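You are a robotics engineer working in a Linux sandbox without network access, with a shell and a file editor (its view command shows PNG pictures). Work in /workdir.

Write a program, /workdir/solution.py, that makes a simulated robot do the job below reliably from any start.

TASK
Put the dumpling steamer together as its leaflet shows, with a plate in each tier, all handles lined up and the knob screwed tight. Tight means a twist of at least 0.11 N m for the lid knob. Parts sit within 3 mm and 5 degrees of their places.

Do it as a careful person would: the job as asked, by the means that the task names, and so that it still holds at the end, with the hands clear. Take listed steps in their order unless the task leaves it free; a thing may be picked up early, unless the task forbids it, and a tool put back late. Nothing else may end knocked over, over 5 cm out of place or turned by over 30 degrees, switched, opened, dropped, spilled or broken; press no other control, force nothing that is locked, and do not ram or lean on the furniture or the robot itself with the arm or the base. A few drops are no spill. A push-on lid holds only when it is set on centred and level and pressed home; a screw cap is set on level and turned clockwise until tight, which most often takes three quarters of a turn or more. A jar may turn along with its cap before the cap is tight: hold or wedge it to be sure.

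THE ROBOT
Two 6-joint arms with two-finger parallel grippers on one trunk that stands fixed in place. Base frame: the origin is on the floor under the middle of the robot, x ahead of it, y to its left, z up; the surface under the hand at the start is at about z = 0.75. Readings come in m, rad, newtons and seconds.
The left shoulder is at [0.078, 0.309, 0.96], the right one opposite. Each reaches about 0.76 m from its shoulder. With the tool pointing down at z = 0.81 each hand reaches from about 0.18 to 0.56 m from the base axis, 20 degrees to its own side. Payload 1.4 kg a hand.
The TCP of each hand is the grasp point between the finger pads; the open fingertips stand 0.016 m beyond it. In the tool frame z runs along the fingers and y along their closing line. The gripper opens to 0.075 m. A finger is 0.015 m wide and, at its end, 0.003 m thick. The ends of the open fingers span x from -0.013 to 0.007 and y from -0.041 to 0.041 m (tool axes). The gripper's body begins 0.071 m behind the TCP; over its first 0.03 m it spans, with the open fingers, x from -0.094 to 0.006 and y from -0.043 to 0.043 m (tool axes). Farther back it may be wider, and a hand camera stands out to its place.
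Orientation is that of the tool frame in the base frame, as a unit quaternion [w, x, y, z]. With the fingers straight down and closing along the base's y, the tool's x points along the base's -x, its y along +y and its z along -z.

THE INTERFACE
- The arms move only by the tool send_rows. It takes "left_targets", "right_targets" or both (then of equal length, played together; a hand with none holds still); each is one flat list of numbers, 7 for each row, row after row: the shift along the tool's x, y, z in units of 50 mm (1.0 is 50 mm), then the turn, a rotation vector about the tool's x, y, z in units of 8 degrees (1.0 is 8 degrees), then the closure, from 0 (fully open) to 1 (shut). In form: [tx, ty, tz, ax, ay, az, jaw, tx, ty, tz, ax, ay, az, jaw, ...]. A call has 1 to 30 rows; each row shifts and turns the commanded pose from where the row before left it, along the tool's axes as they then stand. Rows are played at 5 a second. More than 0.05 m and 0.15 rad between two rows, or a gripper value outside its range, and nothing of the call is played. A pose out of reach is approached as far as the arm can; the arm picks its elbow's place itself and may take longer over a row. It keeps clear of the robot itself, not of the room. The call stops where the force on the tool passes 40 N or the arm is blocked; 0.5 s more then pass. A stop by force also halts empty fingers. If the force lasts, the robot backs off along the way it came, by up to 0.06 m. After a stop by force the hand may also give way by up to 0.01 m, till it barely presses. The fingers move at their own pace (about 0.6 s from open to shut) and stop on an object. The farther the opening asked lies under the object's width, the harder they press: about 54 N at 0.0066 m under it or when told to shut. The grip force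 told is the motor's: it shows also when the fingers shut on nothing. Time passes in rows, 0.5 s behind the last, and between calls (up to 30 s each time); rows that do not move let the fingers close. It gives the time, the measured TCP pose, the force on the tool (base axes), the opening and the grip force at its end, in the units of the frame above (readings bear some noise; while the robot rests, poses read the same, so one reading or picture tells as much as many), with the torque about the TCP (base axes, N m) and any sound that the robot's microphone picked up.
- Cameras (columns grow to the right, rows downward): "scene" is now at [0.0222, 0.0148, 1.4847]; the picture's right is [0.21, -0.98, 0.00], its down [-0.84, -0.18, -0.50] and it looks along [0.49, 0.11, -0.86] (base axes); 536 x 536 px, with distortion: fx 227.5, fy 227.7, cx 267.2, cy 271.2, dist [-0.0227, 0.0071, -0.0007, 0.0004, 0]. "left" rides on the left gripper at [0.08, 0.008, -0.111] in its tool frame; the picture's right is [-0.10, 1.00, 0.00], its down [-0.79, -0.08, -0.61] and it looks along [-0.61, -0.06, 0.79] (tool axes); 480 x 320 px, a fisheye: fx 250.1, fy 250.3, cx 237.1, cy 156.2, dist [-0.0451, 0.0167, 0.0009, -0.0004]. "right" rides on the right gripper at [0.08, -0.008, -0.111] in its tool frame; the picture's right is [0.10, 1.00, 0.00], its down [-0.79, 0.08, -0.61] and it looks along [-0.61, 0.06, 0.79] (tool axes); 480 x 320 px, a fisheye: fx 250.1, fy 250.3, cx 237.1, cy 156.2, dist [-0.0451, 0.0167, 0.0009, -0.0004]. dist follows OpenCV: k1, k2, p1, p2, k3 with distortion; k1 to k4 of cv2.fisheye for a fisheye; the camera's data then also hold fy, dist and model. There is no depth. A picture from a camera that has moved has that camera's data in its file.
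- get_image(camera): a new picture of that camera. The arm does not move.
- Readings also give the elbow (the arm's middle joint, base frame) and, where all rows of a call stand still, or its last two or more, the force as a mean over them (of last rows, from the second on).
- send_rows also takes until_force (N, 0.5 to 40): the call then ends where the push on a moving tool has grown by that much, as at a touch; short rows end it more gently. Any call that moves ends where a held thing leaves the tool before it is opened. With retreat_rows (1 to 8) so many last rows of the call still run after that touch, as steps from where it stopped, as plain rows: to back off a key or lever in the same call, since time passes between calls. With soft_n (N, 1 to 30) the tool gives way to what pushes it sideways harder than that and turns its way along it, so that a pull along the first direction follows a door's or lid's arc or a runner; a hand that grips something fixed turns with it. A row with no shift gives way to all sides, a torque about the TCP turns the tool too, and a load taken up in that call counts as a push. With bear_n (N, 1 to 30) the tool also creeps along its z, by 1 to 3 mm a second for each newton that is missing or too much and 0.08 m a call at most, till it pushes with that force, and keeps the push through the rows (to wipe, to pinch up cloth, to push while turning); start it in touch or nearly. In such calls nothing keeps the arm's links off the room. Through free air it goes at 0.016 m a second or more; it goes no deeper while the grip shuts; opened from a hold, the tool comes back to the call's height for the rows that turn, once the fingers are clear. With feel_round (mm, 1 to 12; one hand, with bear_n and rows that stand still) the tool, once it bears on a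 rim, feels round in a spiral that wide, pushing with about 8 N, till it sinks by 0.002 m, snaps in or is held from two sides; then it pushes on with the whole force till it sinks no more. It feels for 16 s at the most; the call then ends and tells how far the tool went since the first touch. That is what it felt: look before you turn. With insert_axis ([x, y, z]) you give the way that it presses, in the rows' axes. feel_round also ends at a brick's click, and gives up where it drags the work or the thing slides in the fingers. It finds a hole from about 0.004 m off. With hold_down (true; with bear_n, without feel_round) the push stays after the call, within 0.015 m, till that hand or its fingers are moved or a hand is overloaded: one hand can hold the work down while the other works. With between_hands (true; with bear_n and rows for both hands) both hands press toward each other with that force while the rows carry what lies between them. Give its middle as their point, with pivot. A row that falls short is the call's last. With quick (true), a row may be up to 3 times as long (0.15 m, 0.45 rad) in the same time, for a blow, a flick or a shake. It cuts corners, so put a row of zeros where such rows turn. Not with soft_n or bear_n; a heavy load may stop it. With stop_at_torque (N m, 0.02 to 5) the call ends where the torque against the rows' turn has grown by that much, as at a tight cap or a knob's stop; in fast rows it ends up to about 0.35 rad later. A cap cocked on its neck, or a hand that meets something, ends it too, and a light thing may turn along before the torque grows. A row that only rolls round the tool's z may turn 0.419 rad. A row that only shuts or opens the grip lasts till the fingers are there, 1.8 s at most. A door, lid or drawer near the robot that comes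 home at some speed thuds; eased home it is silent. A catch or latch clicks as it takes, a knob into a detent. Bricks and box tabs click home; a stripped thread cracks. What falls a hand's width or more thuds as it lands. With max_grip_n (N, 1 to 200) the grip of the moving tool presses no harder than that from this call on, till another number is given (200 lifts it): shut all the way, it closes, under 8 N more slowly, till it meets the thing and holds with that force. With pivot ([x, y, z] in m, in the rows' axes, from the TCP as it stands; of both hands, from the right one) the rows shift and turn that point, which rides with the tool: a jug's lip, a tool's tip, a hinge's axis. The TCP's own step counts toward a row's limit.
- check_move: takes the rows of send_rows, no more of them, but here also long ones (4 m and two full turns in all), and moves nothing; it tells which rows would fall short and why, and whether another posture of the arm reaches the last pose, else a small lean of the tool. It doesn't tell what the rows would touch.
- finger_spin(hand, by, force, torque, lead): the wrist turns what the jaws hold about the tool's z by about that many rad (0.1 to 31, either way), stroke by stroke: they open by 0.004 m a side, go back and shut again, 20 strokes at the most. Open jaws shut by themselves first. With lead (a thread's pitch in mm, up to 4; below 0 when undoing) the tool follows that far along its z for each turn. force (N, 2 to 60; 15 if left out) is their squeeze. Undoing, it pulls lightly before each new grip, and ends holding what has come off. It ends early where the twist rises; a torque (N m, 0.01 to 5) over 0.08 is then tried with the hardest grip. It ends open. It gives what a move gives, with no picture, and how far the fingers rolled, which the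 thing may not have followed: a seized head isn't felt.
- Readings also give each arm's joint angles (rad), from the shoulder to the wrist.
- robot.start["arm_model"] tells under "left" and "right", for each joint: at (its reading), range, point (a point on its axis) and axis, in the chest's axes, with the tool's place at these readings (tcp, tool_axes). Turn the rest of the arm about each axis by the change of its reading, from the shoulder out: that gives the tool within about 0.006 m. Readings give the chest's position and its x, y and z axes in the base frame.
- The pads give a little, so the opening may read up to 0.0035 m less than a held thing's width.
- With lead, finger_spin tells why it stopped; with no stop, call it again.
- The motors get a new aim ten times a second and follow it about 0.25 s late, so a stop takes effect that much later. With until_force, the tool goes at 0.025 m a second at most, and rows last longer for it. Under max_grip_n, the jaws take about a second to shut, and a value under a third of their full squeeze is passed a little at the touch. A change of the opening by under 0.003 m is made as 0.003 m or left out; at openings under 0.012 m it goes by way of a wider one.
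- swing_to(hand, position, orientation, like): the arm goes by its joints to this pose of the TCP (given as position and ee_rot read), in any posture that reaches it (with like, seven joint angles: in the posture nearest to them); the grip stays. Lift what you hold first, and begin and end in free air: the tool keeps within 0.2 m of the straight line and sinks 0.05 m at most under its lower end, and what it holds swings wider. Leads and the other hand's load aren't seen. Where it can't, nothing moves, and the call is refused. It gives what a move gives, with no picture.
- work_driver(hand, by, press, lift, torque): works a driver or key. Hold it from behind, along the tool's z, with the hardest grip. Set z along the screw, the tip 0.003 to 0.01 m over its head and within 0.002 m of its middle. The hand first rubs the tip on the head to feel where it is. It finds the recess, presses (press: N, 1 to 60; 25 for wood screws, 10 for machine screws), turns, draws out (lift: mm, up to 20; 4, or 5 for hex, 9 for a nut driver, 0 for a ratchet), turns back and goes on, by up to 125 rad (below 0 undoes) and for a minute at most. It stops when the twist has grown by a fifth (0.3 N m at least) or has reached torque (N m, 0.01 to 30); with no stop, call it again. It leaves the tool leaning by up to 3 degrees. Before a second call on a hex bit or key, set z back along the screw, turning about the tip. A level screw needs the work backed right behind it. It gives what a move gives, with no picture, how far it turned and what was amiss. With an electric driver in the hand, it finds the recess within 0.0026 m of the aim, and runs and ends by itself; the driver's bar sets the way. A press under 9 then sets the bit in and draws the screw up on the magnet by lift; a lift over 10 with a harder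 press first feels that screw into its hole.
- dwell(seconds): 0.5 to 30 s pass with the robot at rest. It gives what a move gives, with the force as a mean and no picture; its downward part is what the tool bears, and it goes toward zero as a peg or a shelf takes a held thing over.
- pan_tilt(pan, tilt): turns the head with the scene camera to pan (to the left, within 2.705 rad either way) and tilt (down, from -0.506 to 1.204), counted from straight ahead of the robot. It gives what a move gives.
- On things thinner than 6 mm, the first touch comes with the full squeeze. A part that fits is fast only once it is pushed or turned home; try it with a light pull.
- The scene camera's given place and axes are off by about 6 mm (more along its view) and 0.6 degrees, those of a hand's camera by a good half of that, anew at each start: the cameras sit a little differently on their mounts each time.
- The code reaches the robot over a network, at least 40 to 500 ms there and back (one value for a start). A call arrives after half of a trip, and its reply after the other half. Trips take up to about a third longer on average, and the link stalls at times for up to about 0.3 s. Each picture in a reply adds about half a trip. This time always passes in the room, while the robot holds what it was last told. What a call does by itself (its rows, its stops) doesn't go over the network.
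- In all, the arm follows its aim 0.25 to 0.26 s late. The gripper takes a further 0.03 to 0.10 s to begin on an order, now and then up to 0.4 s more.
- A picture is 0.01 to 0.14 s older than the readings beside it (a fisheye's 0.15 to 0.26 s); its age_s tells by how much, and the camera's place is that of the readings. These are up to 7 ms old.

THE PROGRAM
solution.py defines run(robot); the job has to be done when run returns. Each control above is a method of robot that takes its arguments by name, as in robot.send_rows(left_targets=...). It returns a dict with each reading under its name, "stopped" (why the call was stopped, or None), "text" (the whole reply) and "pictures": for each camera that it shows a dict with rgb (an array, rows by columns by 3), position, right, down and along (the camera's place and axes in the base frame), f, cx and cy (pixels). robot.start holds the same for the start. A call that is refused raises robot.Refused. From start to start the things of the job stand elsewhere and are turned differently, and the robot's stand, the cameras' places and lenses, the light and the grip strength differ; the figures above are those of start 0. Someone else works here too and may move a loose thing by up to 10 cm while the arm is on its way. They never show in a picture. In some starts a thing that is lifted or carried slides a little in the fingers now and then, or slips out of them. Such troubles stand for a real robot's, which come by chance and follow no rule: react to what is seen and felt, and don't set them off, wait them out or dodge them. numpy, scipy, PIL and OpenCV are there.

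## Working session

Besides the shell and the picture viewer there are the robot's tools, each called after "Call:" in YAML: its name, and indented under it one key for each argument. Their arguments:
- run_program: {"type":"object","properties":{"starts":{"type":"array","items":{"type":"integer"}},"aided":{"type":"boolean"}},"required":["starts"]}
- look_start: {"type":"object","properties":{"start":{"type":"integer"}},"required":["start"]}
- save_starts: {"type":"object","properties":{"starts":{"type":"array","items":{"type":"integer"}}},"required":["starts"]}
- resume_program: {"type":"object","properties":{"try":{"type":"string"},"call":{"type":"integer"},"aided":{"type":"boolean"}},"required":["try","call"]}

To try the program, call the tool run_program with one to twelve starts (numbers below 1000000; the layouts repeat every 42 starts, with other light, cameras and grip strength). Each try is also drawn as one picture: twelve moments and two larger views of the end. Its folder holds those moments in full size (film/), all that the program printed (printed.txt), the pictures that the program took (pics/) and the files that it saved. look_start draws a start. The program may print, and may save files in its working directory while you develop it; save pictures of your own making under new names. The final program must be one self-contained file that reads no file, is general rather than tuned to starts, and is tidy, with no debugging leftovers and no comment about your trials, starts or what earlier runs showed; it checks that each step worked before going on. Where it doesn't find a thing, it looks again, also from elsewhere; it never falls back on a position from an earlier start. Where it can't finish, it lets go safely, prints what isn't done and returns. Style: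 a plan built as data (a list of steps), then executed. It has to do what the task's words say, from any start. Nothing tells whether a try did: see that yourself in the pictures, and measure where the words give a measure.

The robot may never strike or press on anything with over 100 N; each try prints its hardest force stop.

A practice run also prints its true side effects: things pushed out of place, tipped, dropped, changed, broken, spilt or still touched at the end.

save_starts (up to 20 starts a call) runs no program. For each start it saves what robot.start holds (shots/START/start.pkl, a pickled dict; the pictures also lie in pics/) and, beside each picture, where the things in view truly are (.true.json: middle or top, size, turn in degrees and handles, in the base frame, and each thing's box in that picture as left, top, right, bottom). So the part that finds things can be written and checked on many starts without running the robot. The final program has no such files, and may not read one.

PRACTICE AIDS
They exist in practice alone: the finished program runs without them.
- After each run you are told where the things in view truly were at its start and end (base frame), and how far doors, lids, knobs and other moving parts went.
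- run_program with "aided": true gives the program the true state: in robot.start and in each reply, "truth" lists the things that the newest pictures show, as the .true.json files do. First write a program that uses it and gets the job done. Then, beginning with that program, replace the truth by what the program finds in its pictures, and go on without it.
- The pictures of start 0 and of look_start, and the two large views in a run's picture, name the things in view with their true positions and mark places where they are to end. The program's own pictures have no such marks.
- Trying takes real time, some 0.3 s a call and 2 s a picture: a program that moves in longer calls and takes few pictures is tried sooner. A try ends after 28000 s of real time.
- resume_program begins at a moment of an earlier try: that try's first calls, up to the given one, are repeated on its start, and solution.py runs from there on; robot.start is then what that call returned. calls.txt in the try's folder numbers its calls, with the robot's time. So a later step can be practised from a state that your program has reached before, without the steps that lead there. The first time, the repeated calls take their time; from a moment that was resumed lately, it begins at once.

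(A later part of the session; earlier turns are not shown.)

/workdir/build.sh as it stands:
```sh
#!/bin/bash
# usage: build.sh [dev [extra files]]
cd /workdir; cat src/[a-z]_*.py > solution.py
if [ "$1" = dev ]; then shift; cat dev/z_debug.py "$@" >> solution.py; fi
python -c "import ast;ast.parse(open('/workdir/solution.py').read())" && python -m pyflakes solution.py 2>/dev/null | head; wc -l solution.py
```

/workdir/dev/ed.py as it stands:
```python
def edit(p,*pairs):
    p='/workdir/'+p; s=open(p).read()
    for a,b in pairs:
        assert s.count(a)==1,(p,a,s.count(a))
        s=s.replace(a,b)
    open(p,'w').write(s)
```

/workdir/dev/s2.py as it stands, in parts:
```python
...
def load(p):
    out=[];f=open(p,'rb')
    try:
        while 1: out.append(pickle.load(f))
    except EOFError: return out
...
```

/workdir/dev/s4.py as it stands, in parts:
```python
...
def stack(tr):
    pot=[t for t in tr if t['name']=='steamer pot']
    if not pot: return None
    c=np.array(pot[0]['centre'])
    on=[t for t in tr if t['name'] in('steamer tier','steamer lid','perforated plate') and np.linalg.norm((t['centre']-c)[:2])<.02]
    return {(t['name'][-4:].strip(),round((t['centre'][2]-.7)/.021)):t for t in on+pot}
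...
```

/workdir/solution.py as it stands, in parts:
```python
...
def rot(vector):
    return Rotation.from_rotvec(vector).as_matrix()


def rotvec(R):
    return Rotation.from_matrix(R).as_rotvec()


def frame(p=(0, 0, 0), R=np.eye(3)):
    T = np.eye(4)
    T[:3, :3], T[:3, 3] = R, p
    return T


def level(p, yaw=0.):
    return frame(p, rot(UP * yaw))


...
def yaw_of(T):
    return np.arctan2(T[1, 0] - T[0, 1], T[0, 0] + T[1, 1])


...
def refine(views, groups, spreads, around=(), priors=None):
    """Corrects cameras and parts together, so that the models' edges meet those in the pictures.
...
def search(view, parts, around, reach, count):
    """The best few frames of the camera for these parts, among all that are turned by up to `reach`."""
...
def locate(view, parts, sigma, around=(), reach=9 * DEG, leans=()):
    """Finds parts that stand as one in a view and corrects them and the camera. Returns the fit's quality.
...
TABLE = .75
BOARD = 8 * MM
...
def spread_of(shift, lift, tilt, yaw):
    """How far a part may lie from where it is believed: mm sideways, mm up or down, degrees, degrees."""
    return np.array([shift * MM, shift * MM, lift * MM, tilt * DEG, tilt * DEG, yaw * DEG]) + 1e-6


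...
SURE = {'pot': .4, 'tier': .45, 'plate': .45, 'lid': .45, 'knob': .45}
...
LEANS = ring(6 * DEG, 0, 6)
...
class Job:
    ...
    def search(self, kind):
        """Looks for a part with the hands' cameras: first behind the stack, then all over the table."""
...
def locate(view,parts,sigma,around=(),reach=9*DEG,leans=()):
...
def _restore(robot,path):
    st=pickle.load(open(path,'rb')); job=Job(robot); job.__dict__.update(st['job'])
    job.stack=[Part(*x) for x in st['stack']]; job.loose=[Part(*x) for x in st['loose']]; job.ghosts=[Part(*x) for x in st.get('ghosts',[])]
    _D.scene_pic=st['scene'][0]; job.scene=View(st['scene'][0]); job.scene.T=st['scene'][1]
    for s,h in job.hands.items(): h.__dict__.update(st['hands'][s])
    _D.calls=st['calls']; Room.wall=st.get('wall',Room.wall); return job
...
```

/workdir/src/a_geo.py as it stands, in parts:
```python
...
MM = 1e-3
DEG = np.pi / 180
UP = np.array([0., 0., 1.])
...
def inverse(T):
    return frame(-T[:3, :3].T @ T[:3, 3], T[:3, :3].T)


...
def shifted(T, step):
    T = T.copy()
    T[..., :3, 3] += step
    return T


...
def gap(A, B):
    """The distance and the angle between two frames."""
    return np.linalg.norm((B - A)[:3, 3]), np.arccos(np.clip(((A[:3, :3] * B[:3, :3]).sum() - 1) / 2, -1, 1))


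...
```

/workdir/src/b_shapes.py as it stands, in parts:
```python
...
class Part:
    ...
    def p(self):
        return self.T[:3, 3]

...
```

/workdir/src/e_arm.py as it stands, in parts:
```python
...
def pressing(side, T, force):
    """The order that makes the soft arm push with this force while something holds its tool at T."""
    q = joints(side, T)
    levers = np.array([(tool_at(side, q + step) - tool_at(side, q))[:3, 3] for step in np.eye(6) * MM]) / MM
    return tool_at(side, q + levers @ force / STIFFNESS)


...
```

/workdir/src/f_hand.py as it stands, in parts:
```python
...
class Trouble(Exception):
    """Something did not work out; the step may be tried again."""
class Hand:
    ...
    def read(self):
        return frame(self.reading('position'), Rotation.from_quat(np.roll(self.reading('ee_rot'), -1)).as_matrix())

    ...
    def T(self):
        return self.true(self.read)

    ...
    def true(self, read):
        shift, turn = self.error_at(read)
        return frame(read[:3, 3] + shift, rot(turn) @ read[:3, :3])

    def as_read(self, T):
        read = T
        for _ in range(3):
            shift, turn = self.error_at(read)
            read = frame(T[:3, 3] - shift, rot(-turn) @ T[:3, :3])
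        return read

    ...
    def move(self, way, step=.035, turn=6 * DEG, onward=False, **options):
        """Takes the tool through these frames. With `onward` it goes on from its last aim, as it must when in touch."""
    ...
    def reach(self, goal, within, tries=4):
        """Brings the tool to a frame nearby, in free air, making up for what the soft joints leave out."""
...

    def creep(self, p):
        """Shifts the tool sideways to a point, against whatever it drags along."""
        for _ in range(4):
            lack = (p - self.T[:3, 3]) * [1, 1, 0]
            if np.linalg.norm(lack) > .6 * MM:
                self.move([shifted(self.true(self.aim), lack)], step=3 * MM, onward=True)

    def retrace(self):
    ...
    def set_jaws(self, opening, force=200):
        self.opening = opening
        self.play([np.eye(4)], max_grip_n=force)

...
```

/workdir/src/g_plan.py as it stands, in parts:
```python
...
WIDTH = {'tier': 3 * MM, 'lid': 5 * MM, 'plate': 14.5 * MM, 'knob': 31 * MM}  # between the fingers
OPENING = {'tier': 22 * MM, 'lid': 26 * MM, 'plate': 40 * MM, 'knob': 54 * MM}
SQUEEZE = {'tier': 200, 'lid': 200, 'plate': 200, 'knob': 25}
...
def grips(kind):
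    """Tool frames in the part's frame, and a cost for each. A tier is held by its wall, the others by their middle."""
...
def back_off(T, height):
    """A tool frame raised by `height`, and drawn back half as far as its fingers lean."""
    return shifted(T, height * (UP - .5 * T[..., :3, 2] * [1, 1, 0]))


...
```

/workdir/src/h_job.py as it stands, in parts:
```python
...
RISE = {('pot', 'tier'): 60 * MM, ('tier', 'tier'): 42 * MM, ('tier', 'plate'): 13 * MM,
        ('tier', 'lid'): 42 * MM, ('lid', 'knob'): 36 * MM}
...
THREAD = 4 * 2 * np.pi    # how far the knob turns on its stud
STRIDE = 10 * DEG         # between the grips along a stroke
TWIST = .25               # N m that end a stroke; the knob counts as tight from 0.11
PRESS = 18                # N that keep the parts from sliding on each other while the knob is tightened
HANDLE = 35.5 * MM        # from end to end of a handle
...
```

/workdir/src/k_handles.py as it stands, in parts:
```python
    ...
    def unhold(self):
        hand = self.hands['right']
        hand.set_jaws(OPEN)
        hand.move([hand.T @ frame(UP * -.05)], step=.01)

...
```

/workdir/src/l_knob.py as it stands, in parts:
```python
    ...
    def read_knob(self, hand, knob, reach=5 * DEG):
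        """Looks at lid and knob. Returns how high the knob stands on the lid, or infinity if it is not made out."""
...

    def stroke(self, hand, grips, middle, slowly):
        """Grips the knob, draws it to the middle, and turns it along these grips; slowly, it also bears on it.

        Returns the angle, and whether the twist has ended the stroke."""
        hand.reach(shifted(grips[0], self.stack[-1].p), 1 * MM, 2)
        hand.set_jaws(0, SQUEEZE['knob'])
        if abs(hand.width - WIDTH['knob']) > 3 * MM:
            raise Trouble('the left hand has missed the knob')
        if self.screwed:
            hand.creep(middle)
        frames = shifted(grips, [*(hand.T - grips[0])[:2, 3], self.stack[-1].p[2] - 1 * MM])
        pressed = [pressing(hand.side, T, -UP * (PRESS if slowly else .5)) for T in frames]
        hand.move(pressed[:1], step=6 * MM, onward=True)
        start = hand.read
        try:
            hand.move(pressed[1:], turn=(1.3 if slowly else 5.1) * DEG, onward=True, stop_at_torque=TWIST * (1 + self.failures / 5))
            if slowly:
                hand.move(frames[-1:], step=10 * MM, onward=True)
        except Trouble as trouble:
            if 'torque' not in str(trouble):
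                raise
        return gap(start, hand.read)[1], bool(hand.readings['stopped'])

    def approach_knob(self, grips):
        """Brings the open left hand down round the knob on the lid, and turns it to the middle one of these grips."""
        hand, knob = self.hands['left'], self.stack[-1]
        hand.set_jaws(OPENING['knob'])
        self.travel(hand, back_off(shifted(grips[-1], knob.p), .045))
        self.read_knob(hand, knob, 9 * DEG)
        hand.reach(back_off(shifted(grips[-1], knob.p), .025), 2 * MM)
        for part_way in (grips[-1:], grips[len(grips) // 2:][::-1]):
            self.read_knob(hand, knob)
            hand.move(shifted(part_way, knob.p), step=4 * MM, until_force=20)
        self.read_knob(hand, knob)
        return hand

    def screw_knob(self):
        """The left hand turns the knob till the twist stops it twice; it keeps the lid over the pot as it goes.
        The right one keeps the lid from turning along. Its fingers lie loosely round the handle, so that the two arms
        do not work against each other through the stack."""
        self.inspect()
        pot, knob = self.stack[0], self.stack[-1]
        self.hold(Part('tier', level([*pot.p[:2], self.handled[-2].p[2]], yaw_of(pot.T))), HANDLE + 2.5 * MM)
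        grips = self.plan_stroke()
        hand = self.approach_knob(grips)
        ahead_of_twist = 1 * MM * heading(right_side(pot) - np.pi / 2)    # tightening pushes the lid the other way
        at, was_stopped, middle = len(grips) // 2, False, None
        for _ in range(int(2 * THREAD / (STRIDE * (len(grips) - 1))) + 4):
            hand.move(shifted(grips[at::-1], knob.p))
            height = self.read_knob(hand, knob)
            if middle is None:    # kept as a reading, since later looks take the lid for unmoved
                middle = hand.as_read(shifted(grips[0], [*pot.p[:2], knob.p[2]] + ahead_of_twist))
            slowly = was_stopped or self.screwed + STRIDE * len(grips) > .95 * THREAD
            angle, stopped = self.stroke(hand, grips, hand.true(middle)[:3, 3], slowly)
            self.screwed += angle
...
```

```bash
cd /workdir; cat > /tmp/e.py <<'EOF'
exec(open('dev/ed.py').read())
edit('src/h_job.py',
("TWIST = .25               # N m that end a stroke; the knob counts as tight from 0.11\n",
 "TWIST = .17               # N m that end a stroke\nSNUG = .3                 # N m that end the last one: the 0.11 that are asked, and what the wrist's friction may add\n"),
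("PRESS = 18                # N that keep the parts from sliding on each other while the knob is tightened",
 "PRESS = 16                # N that keep the parts from sliding on each other while the knob is turned"))
edit('src/f_hand.py',
('''    def creep(self, p):
        """Shifts the tool sideways to a point, against whatever it drags along."""
        for _ in range(4):
            lack = (p - self.T[:3, 3]) * [1, 1, 0]
            if np.linalg.norm(lack) > .6 * MM:
                self.move([shifted(self.true(self.aim), lack)], step=3 * MM, onward=True)
''','''    def creep(self, shift):
        """Shifts the tool sideways, against whatever it drags along. Returns the shift that it has made."""
        start = self.T
        for _ in range(4):
            lack = (shift - (self.T - start)[:3, 3]) * [1, 1, 0]
            if np.linalg.norm(lack) > .8 * MM:
                self.move([shifted(self.true(self.aim), lack)], step=3 * MM, onward=True)
        return (self.T - start)[:3, 3] * [1, 1, 0]
'''))
s=open('src/l_knob.py').read()
a=s.index('    def stroke(self'); b=s.index('    def approach_knob')
s=s[:a]+'''    def stroke(self, hand, grips, pace, twist, draw=0.):
        """Grips the knob, draws it sideways, bears on it and turns it along these grips.

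        Returns the angle, and whether the twist has ended the stroke."""
        knob = self.stack[-1]
        hand.reach(shifted(grips[0], knob.p), 1 * MM, 2)
        hand.set_jaws(0, SQUEEZE['knob'])
        if abs(hand.width - WIDTH['knob']) > 3 * MM:
            raise Trouble('the left hand has missed the knob')
        frames = shifted(grips, knob.p + hand.creep(draw))
        pressed = [pressing(hand.side, T, -PRESS * UP) for T in frames]
        hand.move(pressed[:1], step=6 * MM, onward=True)
        start = hand.read
        try:
            hand.move(pressed[1:], turn=pace, onward=True, stop_at_torque=twist + self.failures * TWIST / 5)
            hand.move(shifted(frames[-1:], UP * -2 * MM), step=10 * MM, onward=True)
        except Trouble as trouble:
            if 'torque' not in str(trouble):
                raise
        finally:
            angle = gap(start, hand.read)[1]
            self.screwed += angle
        return angle, bool(hand.readings['stopped'])

'''+s[b:]
a=s.index('        at, was_stopped, middle =')
s=s[:a]+'''        at, stopped, late_stops, middle = len(grips) // 2, False, 0, None
        for _ in range(int(2 * THREAD / (STRIDE * (len(grips) - 1))) + 4):
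            hand.move(shifted(grips[at::-1], knob.p))
            height = self.read_knob(hand, knob)
            if middle is None:    # kept as a reading, since later looks take the lid for unmoved
                middle = hand.as_read(shifted(grips[0], [*pot.p[:2], knob.p[2]] + ahead_of_twist))
            was_stopped, off_middle = stopped, (hand.true(middle) - grips[0])[:3, 3] - knob.p
            if was_stopped:
                angle, stopped = self.stroke(hand, grips[:5], 1.6 * DEG, SNUG)
            elif self.screwed + STRIDE * len(grips) > .95 * THREAD:
                angle, stopped = self.stroke(hand, grips, 1.6 * DEG, TWIST)
            else:
                angle, stopped = self.stroke(hand, grips, 5.1 * DEG, TWIST, np.clip(off_middle, -4 * MM, 4 * MM) * (self.screwed > np.pi / 2))
            late_stops += stopped and self.screwed > .97 * THREAD
            if stopped and (was_stopped or late_stops > 1):
                break
            hand.set_jaws(OPENING['knob'])
            at = min(int(angle / STRIDE), len(grips) - 1)
        else:
            raise Trouble('the knob does not get tight')
        if self.screwed < .9 * THREAD and height > RISE['lid', 'knob'] - 3.5 * MM:
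            raise Trouble('the knob jams before it is down')
        hand.creep(np.clip(((hand.true(middle) - hand.T) @ inverse(grips[0]))[:3, 3], -2 * MM, 2 * MM))
        hand.set_jaws(OPENING['knob'])
        hand.move([back_off(hand.T, .012), back_off(hand.T, .05)], step=.008)
        self.unhold()

'''
open('src/l_knob.py','w').write(s)
EOF
python /tmp/e.py; grep -n "creep" src/*.py dev/z_debug.py; grep -n "def look" -A32 src/h_job.py | head -70; grep -c "TROUBLE.*torque" runs/051_*/trace.txt; grep "STROKE \|TROUBLE\|STROKEPLAN" runs/051_start64/trace.txt | cut -c1-120; grep -n "def sweep" -A14 src/*.py
```

```text
src/f_hand.py:107:    def creep(self, shift):
src/j_stack.py:15:                hand.creep(middle + (-1) ** k * (1.2 * far + 1 * MM) * axis)
src/j_stack.py:16:            hand.creep(middle)
src/l_knob.py:134:        frames = shifted(grips, knob.p + hand.creep(draw))
src/l_knob.py:195:        hand.creep(np.clip(((hand.true(middle) - hand.T) @ inverse(grips[0]))[:3, 3], -2 * MM, 2 * MM))
dev/z_debug.py:161:_wrap(Hand,'creep',lambda h,r,p:note('  CREEP',p[:2]/MM,h.T[:2,3]/MM,_all_truth(_D.job)))
122:    def look(self, hand, parts, sigma=FIXED, reach=5 * DEG, leans=()):
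123-        """Finds parts with a hand's camera and corrects what is believed of them and of the hand."""
124-        view, before, other = hand.view(), [part.T for part in parts], self.other_hand(hand)
125-        if apart(other.T, parts[0].T) < .12:
126-            view.blank_all(other.T, (*finger_pieces(other.width), BODY), 4)
127-        around = [part for part in self.others(hand.load, *parts) if apart(part.T, view.T) < .35]
128-        score = locate(view, parts, sigma, around, reach, leans)
129-        strayed = np.linalg.norm(apply(view.T, view.pivot) - hand.T[:3, 3])
130-        if score < FOUND[parts[-1].kind] or strayed > .025 + .01 * self.failures:
131-            for part, T in zip(parts, before):
132-                part.T = T
133-            raise Trouble(f'the {hand.side} camera does not find the {parts[-1].kind} where it is expected')
134-        hand.trust(view)
135-        return view
136-
137-    def is_hidden(self, parts):
138-        """Whether other parts hide most of these from the head."""
139-        due, in_all = (support(self.scene, parts, around)[..., 1].sum() for around in (self.others(*parts), ()))
140-        return due < .5 * in_all
141-
142-    def still_there(self, parts, sigma):
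143-        """Whether the head sees these parts about where they are believed; it follows them if they have shifted."""
144-        seen = [Part(part.kind, part.T) for part in parts]
145-        if self.is_hidden(parts):
146-            return True
147-        if settle(self.scene, seen, sigma, self.others(*parts)) < .33:
148-            return False
149-        distance, angle = gap(seen[0].T, parts[0].T)
150-        if distance > 6 * MM or angle > 6 * DEG:
151-            for part, found in zip(parts, seen):
152-                part.T = found.T
153-        return True
154-
runs/051_start110/trace.txt:0
runs/051_start44/trace.txt:2
runs/051_start47/trace.txt:2
runs/051_start49/trace.txt:2
runs/051_start55/trace.txt:2
runs/051_start60/trace.txt:2
runs/051_start64/trace.txt:3
runs/051_start70/trace.txt:2
runs/051_start71/trace.txt:2
runs/051_start75/trace.txt:5
runs/051_start77/trace.txt:2
runs/051_start78/trace.txt:2
 838.6 c513 STROKEPLAN 5 29.99999999999999 [-10.0 -50.0]
 865.8 c530 STROKE 39 False
 880.9 c538 STROKE 39 False
 899.1 c547 STROKE 39 False
 914.8 c555 STROKE 40 False
 932.2 c564 STROKE 40 False
 948.1 c572 STROKE 40 False
 964.7 c581 STROKE 40 False
 981.0 c590 STROKE 39 False
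 998.2 c599 STROKE 39 False
1014.8 c607 STROKE 40 False
1031.8 c616 STROKE 40 False
1047.1 c623 STROKE 40 False
1063.6 c632 STROKE 40 False
1080.2 c640 STROKE 40 False
1098.0 c649 STROKE 40 False
1114.2 c658 STROKE 40 False
1130.0 c667 STROKE 40 False
1144.8 c675 STROKE 39 False
1162.6 c684 STROKE 39 False
1179.6 c693 STROKE 40 False
1197.1 c702 STROKE 40 False
1214.1 c711 STROKE 40 False
1228.5 c718 STROKE 39 False
1246.1 c727 STROKE 39 False
1262.5 c736 STROKE 39 False
1279.2 c745 STROKE 40 False
1295.9 c754 STROKE 39 False
1311.0 c762 STROKE 40 False
1328.2 c771 STROKE 40 False
1343.6 c779 STROKE 39 False
1358.8 c787 STROKE 39 False
1375.6 c796 STROKE 40 False
1391.8 c805 STROKE 40 False
1407.6 c813 STROKE 39 False
1433.3 c823 STROKE 39 False
1454.8 c831 TROUBLE the left hand stopped in row 25 (left hand): the torque grew by the amount asked; the commanded pose
1454.8 c831 STROKE 28 True
1470.5 c839 TROUBLE the left hand stopped in row 12 (left hand): the torque grew by the amount asked; the commanded pose
1470.5 c839 STROKE 11 True
1482.0 c847 TROUBLE the left hand stopped in row 4 (left hand): the torque grew by the amount asked; the commanded pose 
1482.0 c847 STROKE 1 True
src/e_arm.py:135:def sweep(way, step=.012, turn=5 * DEG):
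src/e_arm.py-136-    """Frames close together along a way of frames."""
src/e_arm.py-137-    out = [way[0][None]]
src/e_arm.py-138-    for A, B in zip(way, way[1:]):
src/e_arm.py-139-        n = int(np.max(np.divide(gap(A, B), (step, turn)))) + 1
src/e_arm.py-140-        out.append(between(A, B, np.arange(1, n + 1) / n))
src/e_arm.py-141-    return np.concatenate(out)
src/e_arm.py-142-
src/e_arm.py-143-
src/e_arm.py-144-def route(side, start, goal, room_at, wanted=.02):
src/e_arm.py-145-    """The shortest of many tried ways from start to goal that is in reach and keeps clear, or None."""
src/e_arm.py-146-    ends = np.array([start, goal])
src/e_arm.py-147-    reach, (room_start, room_goal) = min(.04, joint_room(side, ends).min() - .02), room_at(ends)
src/e_arm.py-148-    random = np.random.default_rng(0)
src/e_arm.py-149-    tries = [(np.array([0, 0, up]), np.array([0, 0, up + rise]), 0, 1)
```

```bash
cd /workdir; cp /tmp/src_052/f_hand.py src/f_hand.py 2>/dev/null || cp /tmp/src_051/f_hand.py src/f_hand.py; diff /tmp/src_051/f_hand.py src/f_hand.py && echo same
cat > /tmp/e.py <<'EOF'
exec(open('dev/ed.py').read())
edit('src/l_knob.py',
('''        frames = shifted(grips, knob.p + hand.creep(draw))
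''','''        gripped = hand.T
        hand.creep(gripped[:3, 3] + draw)
        frames = shifted(grips, knob.p + (hand.T - gripped)[:3, 3] * [1, 1, 0])
'''),
('''        hand.creep(np.clip(((hand.true(middle) - hand.T) @ inverse(grips[0]))[:3, 3], -2 * MM, 2 * MM))
''','''        off_middle = ((hand.true(middle) - hand.T) @ inverse(grips[0]))[:3, 3]
        hand.creep(hand.T[:3, 3] + np.clip(off_middle, -2 * MM, 2 * MM))
'''))
EOF
python /tmp/e.py; ./build.sh; sed -n '/def stroke/,$p' src/l_knob.py; grep "STROKE \|TROUBLE" runs/051_start75/trace.txt | cut -c1-120 | tail -24; sed -n 1,30p src/j_stack.py; grep -n "def shifted" -A6 src/a_geo.py
```

```text
same
2070 solution.py
    def stroke(self, hand, grips, pace, twist, draw=0.):
        """Grips the knob, draws it sideways, bears on it and turns it along these grips.

        Returns the angle, and whether the twist has ended the stroke."""
        knob = self.stack[-1]
        hand.reach(shifted(grips[0], knob.p), 1 * MM, 2)
        hand.set_jaws(0, SQUEEZE['knob'])
        if abs(hand.width - WIDTH['knob']) > 3 * MM:
            raise Trouble('the left hand has missed the knob')
        gripped = hand.T
        hand.creep(gripped[:3, 3] + draw)
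        frames = shifted(grips, knob.p + (hand.T - gripped)[:3, 3] * [1, 1, 0])
        pressed = [pressing(hand.side, T, -PRESS * UP) for T in frames]
        hand.move(pressed[:1], step=6 * MM, onward=True)
        start = hand.read
        try:
            hand.move(pressed[1:], turn=pace, onward=True, stop_at_torque=twist + self.failures * TWIST / 5)
            hand.move(shifted(frames[-1:], UP * -2 * MM), step=10 * MM, onward=True)
        except Trouble as trouble:
            if 'torque' not in str(trouble):
                raise
        finally:
            angle = gap(start, hand.read)[1]
            self.screwed += angle
        return angle, bool(hand.readings['stopped'])

    def approach_knob(self, grips):
        """Brings the open left hand down round the knob on the lid, and turns it to the middle one of these grips."""
        hand, knob = self.hands['left'], self.stack[-1]
        hand.set_jaws(OPENING['knob'])
        self.travel(hand, back_off(shifted(grips[-1], knob.p), .045))
        self.read_knob(hand, knob, 9 * DEG)
        hand.reach(back_off(shifted(grips[-1], knob.p), .025), 2 * MM)
        for part_way in (grips[-1:], grips[len(grips) // 2:][::-1]):
            self.read_knob(hand, knob)
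            hand.move(shifted(part_way, knob.p), step=4 * MM, until_force=20)
        self.read_knob(hand, knob)
        return hand

    def screw_knob(self):
        """The left hand turns the knob till the twist stops it twice; it keeps the lid over the pot as it goes.

        The right one keeps the lid from turning along. Its fingers lie loosely round the handle, so that the two arms
        do not work against each other through the stack."""
        self.inspect()
        pot, knob = self.stack[0], self.stack[-1]
        self.hold(Part('tier', level([*pot.p[:2], self.handled[-2].p[2]], yaw_of(pot.T))), HANDLE + 2.5 * MM)
        grips = self.plan_stroke()
        hand = self.approach_knob(grips)
        ahead_of_twist = 1 * MM * heading(right_side(pot) - np.pi / 2)    # tightening pushes the lid the other way
        at, stopped, late_stops, middle = len(grips) // 2, False, 0, None
        for _ in range(int(2 * THREAD / (STRIDE * (len(grips) - 1))) + 4):
            hand.move(shifted(grips[at::-1], knob.p))
            height = self.read_knob(hand, knob)
            if middle is None:    # kept as a reading, since later looks take the lid for unmoved
                middle = hand.as_read(shifted(grips[0], [*pot.p[:2], knob.p[2]] + ahead_of_twist))
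            was_stopped, off_middle = stopped, (hand.true(middle) - grips[0])[:3, 3] - knob.p
            if was_stopped:
                angle, stopped = self.stroke(hand, grips[:5], 1.6 * DEG, SNUG)
            elif self.screwed + STRIDE * len(grips) > .95 * THREAD:
                angle, stopped = self.stroke(hand, grips, 1.6 * DEG, TWIST)
            else:
                angle, stopped = self.stroke(hand, grips, 5.1 * DEG, TWIST, np.clip(off_middle, -4 * MM, 4 * MM) * (self.screwed > np.pi / 2))
            late_stops += stopped and self.screwed > .97 * THREAD
            if stopped and (was_stopped or late_stops > 1):
                break
            hand.set_jaws(OPENING['knob'])
            at = min(int(angle / STRIDE), len(grips) - 1)
        else:
            raise Trouble('the knob does not get tight')
        if self.screwed < .9 * THREAD and height > RISE['lid', 'knob'] - 3.5 * MM:
            raise Trouble('the knob jams before it is down')
        off_middle = ((hand.true(middle) - hand.T) @ inverse(grips[0]))[:3, 3]
        hand.creep(hand.T[:3, 3] + np.clip(off_middle, -2 * MM, 2 * MM))
        hand.set_jaws(OPENING['knob'])
        hand.move([back_off(hand.T, .012), back_off(hand.T, .05)], step=.008)
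        self.unhold()

 794.6 c429 TROUBLE the left hand stopped in row 26 (left hand): the held thing left the tool; the commanded pose is now
1002.7 c521 STROKE 109 False
1027.5 c530 STROKE 109 False
1050.4 c538 STROKE 109 False
1075.5 c547 STROKE 109 False
1097.7 c554 STROKE 109 False
1121.3 c562 STROKE 109 False
1142.7 c569 STROKE 109 False
1163.7 c576 STROKE 109 False
1188.2 c584 STROKE 109 False
1213.4 c593 STROKE 109 False
1237.5 c601 STROKE 109 False
1261.5 c609 STROKE 109 False
1275.2 c615 TROUBLE the left hand stopped in row 3 (left hand): the torque grew by the amount asked; the commanded pose 
1275.2 c615 STROKE 3 True
1320.3 c626 STROKE 109 False
1334.8 c633 TROUBLE the left hand stopped in row 3 (left hand): the torque grew by the amount asked; the commanded pose 
1334.8 c633 STROKE 1 True
1348.6 c641 TROUBLE the left hand stopped in row 8 (left hand): the torque grew by the amount asked; the commanded pose 
1348.6 c641 STROKE 8 True
1361.9 c648 TROUBLE the left hand stopped in row 8 (left hand): the torque grew by the amount asked; the commanded pose 
1361.9 c648 STROKE 8 True
1373.6 c656 TROUBLE the left hand stopped in row 3 (left hand): the torque grew by the amount asked; the commanded pose 
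1373.6 c656 STROKE 1 True
    # ------------------------------------------------------------ stacking

    def centre(self, hand, play):
        """Centres what the hand holds, and the parts under it, over the pot; `play` is how far it can shift each way.

        It feels for the ends of that play, which give a little. Each shorter swing then leaves one more part in the middle."""
        middle, axes = hand.T[:3, 3], np.eye(3)[:2]
        for axis in [*axes] * 2:
            aim, ends = hand.true(hand.aim), []
            for sign in (1, -1):
                hand.move([shifted(aim, axis * (axis @ (middle - aim[:3, 3]) + sign * (1.7 * play + 5 * MM)))], step=3 * MM, onward=True)
                ends.append(hand.T[:3, 3])
            middle = middle + 1.6 * axis * (axis @ (np.mean(ends, 0) - middle))
            for k, far in enumerate(np.arange(play - PLAY, -PLAY / 2, -PLAY)):
                hand.creep(middle + (-1) ** k * (1.2 * far + 1 * MM) * axis)
            hand.creep(middle)
        for part in self.stack:
            part.T = shifted(part.T, (self.stack[0].p - part.p) * [1, 1, 0])

    def fit_in(self, hand, goal):
        """Dips the load's low edge into the rim, draws it against the wall, and lets the rest of it follow."""
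        kind = hand.load.kind
        seat, dip, back = SEAT[kind], DIP[kind], 6 * MM

        def at(lean, back, up):
            low = goal[:3, :3] @ low_side(kind, hand.grip)
            return shifted(goal @ leaning(kind, hand.grip, lean), up * UP - back * low) @ hand.grip

        self.travel(hand, at(1, back, seat + .035))
        self.look(hand, self.stack, reach=9 * DEG)
44:def shifted(T, step):
45-    T = T.copy()
46-    T[..., :3, 3] += step
47-    return T
48-
49-
50-def turned(T, vector, centre):
```

```bash
cd /workdir; sed -n 1,200p dev/z_debug.py | grep -n "_restore" -A22 | head -50; python - <<'EOF'
import re,ast
s=open('/workdir/solution.py').read()
t=ast.parse(s)
names=[]
for n in ast.walk(t):
    if isinstance(n,(ast.FunctionDef,ast.ClassDef)): names.append(n.name)
for n in t.body:
    if isinstance(n,ast.Assign):
        for x in ast.walk(n.targets[0]):
            if isinstance(x,ast.Name): names.append(x.id)
print('unused',[n for n in set(names) if len(re.findall(r'\b'+n+r'\b',s))<2])
print([l for l in s.splitlines() if 'print(' in l or 'open(' in l])
print(max(map(len,s.splitlines())), sum(len(l)>140 for l in s.splitlines()))
print([l for l in s.splitlines() if re.search(r'\b(trial|start \d|run \d|debug|truth\b)',l)])
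EOF
```

```text
127:def _restore(robot,path):
128-    st=pickle.load(open(path,'rb')); job=Job(robot); job.__dict__.update(st['job'])
129-    job.stack=[Part(*x) for x in st['stack']]; job.loose=[Part(*x) for x in st['loose']]; job.ghosts=[Part(*x) for x in st.get('ghosts',[])]
130-    _D.scene_pic=st['scene'][0]; job.scene=View(st['scene'][0]); job.scene.T=st['scene'][1]
131-    for s,h in job.hands.items(): h.__dict__.update(st['hands'][s])
132-    _D.calls=st['calls']; Room.wall=st.get('wall',Room.wall); return job
133-_init=Trouble.__init__
134-def _trouble(self,*a): note('TROUBLE',*a,_who()); _init(self,*a)
135-Trouble.__init__=_trouble
136-class _Robot:
137-    def __init__(s,r): s.r=r; s.start=r.start; s.Refused=r.Refused; _D.truth=r.start.get('truth',[])
138-    def __getattr__(s,name):
139-        def _call(**k):
140-            rep=getattr(s.r,name)(**k); _D.calls+=1; _D.t=rep.get('time_s',_D.t); _D.truth=rep.get('truth',_D.truth)
141-            extra=[l for l in rep['text'].split('\n') if not l.startswith(('left_','right_','chest','head','time','left joints','right joints','taken'))]
142-            if extra: note('  TEXT',[e[:200] for e in extra])
143-            pickle.dump((name,k,{a:b for a,b in rep.items() if a not in('pictures','text')},_who(2,4)),open('calls.pkl','ab'))
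144-            for c,p in rep.get('pictures',{}).items():
145-                _D.pic+=1; _D.cam=c; _D.scene_pic=p if c=='scene' else getattr(_D,'scene_pic',None); pickle.dump((_D.pic,c,p),open('pics.pkl','ab'))
146-            return rep
147-        return _call
148-_run=run
149-def run(robot):
unused ['run']
["            print(f'{name}: {trouble}')", "            print('Not done:', '; '.join(name for name, *_ in PLAN[done:]))"]
170 4
['        """Takes a fitted view\'s camera as the truth about where the hand is."""']
```

```bash
cd /workdir; cat > /tmp/e.py <<'EOF'
exec(open('dev/ed.py').read())
edit('src/l_knob.py',
('self.screwed > .97 * THREAD','self.screwed > .99 * THREAD'),
('''            was_stopped, off_middle = stopped, (hand.true(middle) - grips[0])[:3, 3] - knob.p
''','''            was_stopped = stopped
'''),
('''                angle, stopped = self.stroke(hand, grips, 5.1 * DEG, TWIST, np.clip(off_middle, -4 * MM, 4 * MM) * (self.screwed > np.pi / 2))
''','''                off_middle = np.clip((hand.true(middle) - grips[0])[:3, 3] - knob.p, -4 * MM, 4 * MM)
                angle, stopped = self.stroke(hand, grips, 5.1 * DEG, TWIST, off_middle * (self.screwed > np.pi / 2))
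'''))
EOF
python /tmp/e.py; awk 'length>140{print FILENAME": "FNR": "$0}' src/*.py
./build.sh dev; mkdir -p /tmp/dry; cp solution.py /tmp/dry/sol.py; cd /tmp/dry; cat > t.py <<'EOF'
import pickle, numpy as np, sys
import sol as S
from scipy.spatial.transform import Rotation
calls=[]
f=open('/workdir/runs/051_start49/calls.pkl','rb')
while True:
    try: calls.append(pickle.load(f))
    except EOFError: break
st=pickle.load(open('/workdir/shots/7/start.pkl','rb'))
for c in calls[:475]: st.update(c[2])
class R:
    Refused=Exception
    def __init__(s,mode): s.start=dict(st); s.r=dict(st); s.turn=0; s.mode=mode
    def send_rows(s,**k):
        side='left' if 'left_targets' in k else 'right'
        T=S.frame(s.r[side+'_position'],Rotation.from_quat(np.roll(s.r[side+'_ee_rot'],-1)).as_matrix()); stopped=None
        for row in np.reshape(k[side+'_targets'],(-1,7)):
            assert np.linalg.norm(row[:3])<=1 and np.linalg.norm(row[3:6])*8*S.DEG<=.15, row
            D=S.frame(row[:3]*.05,S.rot(row[3:6]*8*S.DEG)); N=T@D
            if 'stop_at_torque' in k: s.turn-=S.rotvec(N[:3,:3]@T[:3,:3].T)[2]
            T=N; s.r[side+'_gripper_width']=max((1-row[6])*.075,.031)
            if 'stop_at_torque' in k and s.turn>8*np.pi and k['stop_at_torque']<s.mode: stopped='stopped: the torque grew'; break
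        if 'stop_at_torque' in k: print('rows',len(k[side+'_targets'])//7,'twist',k['stop_at_torque'],'turn',round(s.turn/S.DEG),stopped)
        s.r.update({side+'_position':T[:3,3],side+'_ee_rot':np.roll(Rotation.from_matrix(T[:3,:3]).as_quat(),1),'stopped':stopped,'text':''})
        return dict(s.r)
S.note=lambda *a:None
for mode in (1,.2):
    r=R(mode); job=S._restore(r,'/workdir/runs/051_start49/snap475.pkl')
    job.inspect=lambda:None; job.look=lambda *a,**k:None; job.read_knob=lambda *a:.0307
    job.failures=0; job.screw_knob(); print('done',job.screwed/S.DEG)
EOF
python t.py 2>&1 | tail -50
```

```text
src/m_run.py: 19:             if locate(view, [near], spread_of(20, 0 if flat else 3, 0 if flat else 3, 8), (), 11 * DEG, () if flat else LEANS) > SURE[part.kind]:
src/m_run.py: 26:         groups = [([part], spread_of(3, 0 if part in pots else 3, 0 if part in pots else 3, 3) if part in seen else spread_of(40, 3, 2.5, 8))
src/m_run.py: 28:         refine([self.scene], groups, (2, 2, 1.5, 1.5, 1, 1, 1), (), [given] + [seen.get(part, level([*part.p[:2], TABLE + BOARD / 2], yaw_of(part.T))) for part in parts])
2241 solution.py
rows 23 twist 0.17 turn 107 None
rows 23 twist 0.17 turn 213 None
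rows 23 twist 0.17 turn 319 None
rows 23 twist 0.17 turn 426 None
rows 23 twist 0.17 turn 532 None
rows 23 twist 0.17 turn 639 None
rows 23 twist 0.17 turn 745 None
rows 23 twist 0.17 turn 851 None
rows 23 twist 0.17 turn 958 None
rows 23 twist 0.17 turn 1064 None
rows 23 twist 0.17 turn 1170 None
rows 23 twist 0.17 turn 1277 None
rows 30 twist 0.17 turn 1319 None
rows 30 twist 0.17 turn 1361 None
rows 17 twist 0.17 turn 1383 None
rows 30 twist 0.17 turn 1425 None
rows 30 twist 0.17 turn 1440 stopped: the torque grew
rows 29 twist 0.3 turn 1442 stopped: the torque grew
done 1469.7481590161046
rows 23 twist 0.17 turn 107 None
rows 23 twist 0.17 turn 213 None
rows 23 twist 0.17 turn 319 None
rows 23 twist 0.17 turn 426 None
rows 23 twist 0.17 turn 532 None
rows 23 twist 0.17 turn 639 None
rows 23 twist 0.17 turn 745 None
rows 23 twist 0.17 turn 851 None
rows 23 twist 0.17 turn 958 None
rows 23 twist 0.17 turn 1064 None
rows 23 twist 0.17 turn 1170 None
rows 23 twist 0.17 turn 1277 None
rows 30 twist 0.17 turn 1319 None
rows 30 twist 0.17 turn 1361 None
rows 17 twist 0.17 turn 1383 None
rows 30 twist 0.17 turn 1425 None
rows 30 twist 0.17 turn 1440 stopped: the torque grew
rows 29 twist 0.3 turn 1479 None
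rows 30 twist 0.17 turn 1481 stopped: the torque grew
done 1508.863862763119
```

```bash
cd /workdir; cat > /tmp/e.py <<'EOF'
exec(open('dev/ed.py').read())
edit('src/m_run.py',
('''            if locate(view, [near], spread_of(20, 0 if flat else 3, 0 if flat else 3, 8), (), 11 * DEG, () if flat else LEANS) > SURE[part.kind]:
''','''            sigma, leans = (spread_of(20, 0, 0, 8), ()) if flat else (spread_of(20, 3, 3, 8), LEANS)
            if locate(view, [near], sigma, (), 11 * DEG, leans) > SURE[part.kind]:
'''),
('''        groups = [([part], spread_of(3, 0 if part in pots else 3, 0 if part in pots else 3, 3) if part in seen else spread_of(40, 3, 2.5, 8))
                  for part in parts]
        refine([self.scene], groups, (2, 2, 1.5, 1.5, 1, 1, 1), (), [given] + [seen.get(part, level([*part.p[:2], TABLE + BOARD / 2], yaw_of(part.T))) for part in parts])
''','''        sigmas = {part: spread_of(3, 0, 0, 3) if part in pots else spread_of(3, 3, 3, 3) for part in seen}
        groups = [([part], sigmas.get(part, spread_of(40, 3, 2.5, 8))) for part in parts]
        expected = [seen.get(part, level([*part.p[:2], TABLE + BOARD / 2], yaw_of(part.T))) for part in parts]
        refine([self.scene], groups, (2, 2, 1.5, 1.5, 1, 1, 1), (), [given] + expected)
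'''))
EOF
python /tmp/e.py; ./build.sh; python -c "import solution; print(len(solution.PLAN))"; rm -rf __pycache__; mkdir -p dev/keep; rm -rf dev/keep/src_053; cp -r src dev/keep/src_053; cp solution.py dev/keep/clean_053.py; sed -n 3,33p src/m_run.py
```

```text
2073 solution.py
17
    def prepare(self):
        """Sets up the cameras: those on the hands by the fingers, that in the head by what the hands see from near."""
        self.robot.pan_tilt(**HEAD)
        for hand in self.hands.values():
            hand.set_jaws(OPEN)
            self.park(hand)
            hand.calibrate()
        self.loose = []
        pots = self.find('pot')
        parts = [part for part in self.loose if part.kind != 'knob']
        seen = {}
        for part in (min(parts, key=lambda part: part.p[1]), max(parts, key=lambda part: part.p[1]), pots[0]):
            hand, flat = self.go_to_look(part.middle, .22, [part]), part in pots
            if not hand:
                continue
            view, near = hand.view(), Part(part.kind, level([*part.p[:2], TABLE], yaw_of(part.T)) if flat else part.T)
            sigma, leans = (spread_of(20, 0, 0, 8), ()) if flat else (spread_of(20, 3, 3, 8), LEANS)
            if locate(view, [near], sigma, (), 11 * DEG, leans) > SURE[part.kind]:
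                hand.trust(view)
                seen[part] = near.T
        if pots[0] not in seen:
            raise Trouble('the pot is not found from near')
        given = self.scene.T @ inverse(self.head_bias)
        self.scene.sigma = spread_of(8, 8, 1.5, 1.5)
        sigmas = {part: spread_of(3, 0, 0, 3) if part in pots else spread_of(3, 3, 3, 3) for part in seen}
        groups = [([part], sigmas.get(part, spread_of(40, 3, 2.5, 8))) for part in parts]
        expected = [seen.get(part, level([*part.p[:2], TABLE + BOARD / 2], yaw_of(part.T))) for part in parts]
        refine([self.scene], groups, (2, 2, 1.5, 1.5, 1, 1, 1), (), [given] + expected)
        self.head_bias = inverse(given) @ self.scene.T
        self.stack, self.loose = pots, [part for part in parts if part not in pots]
```

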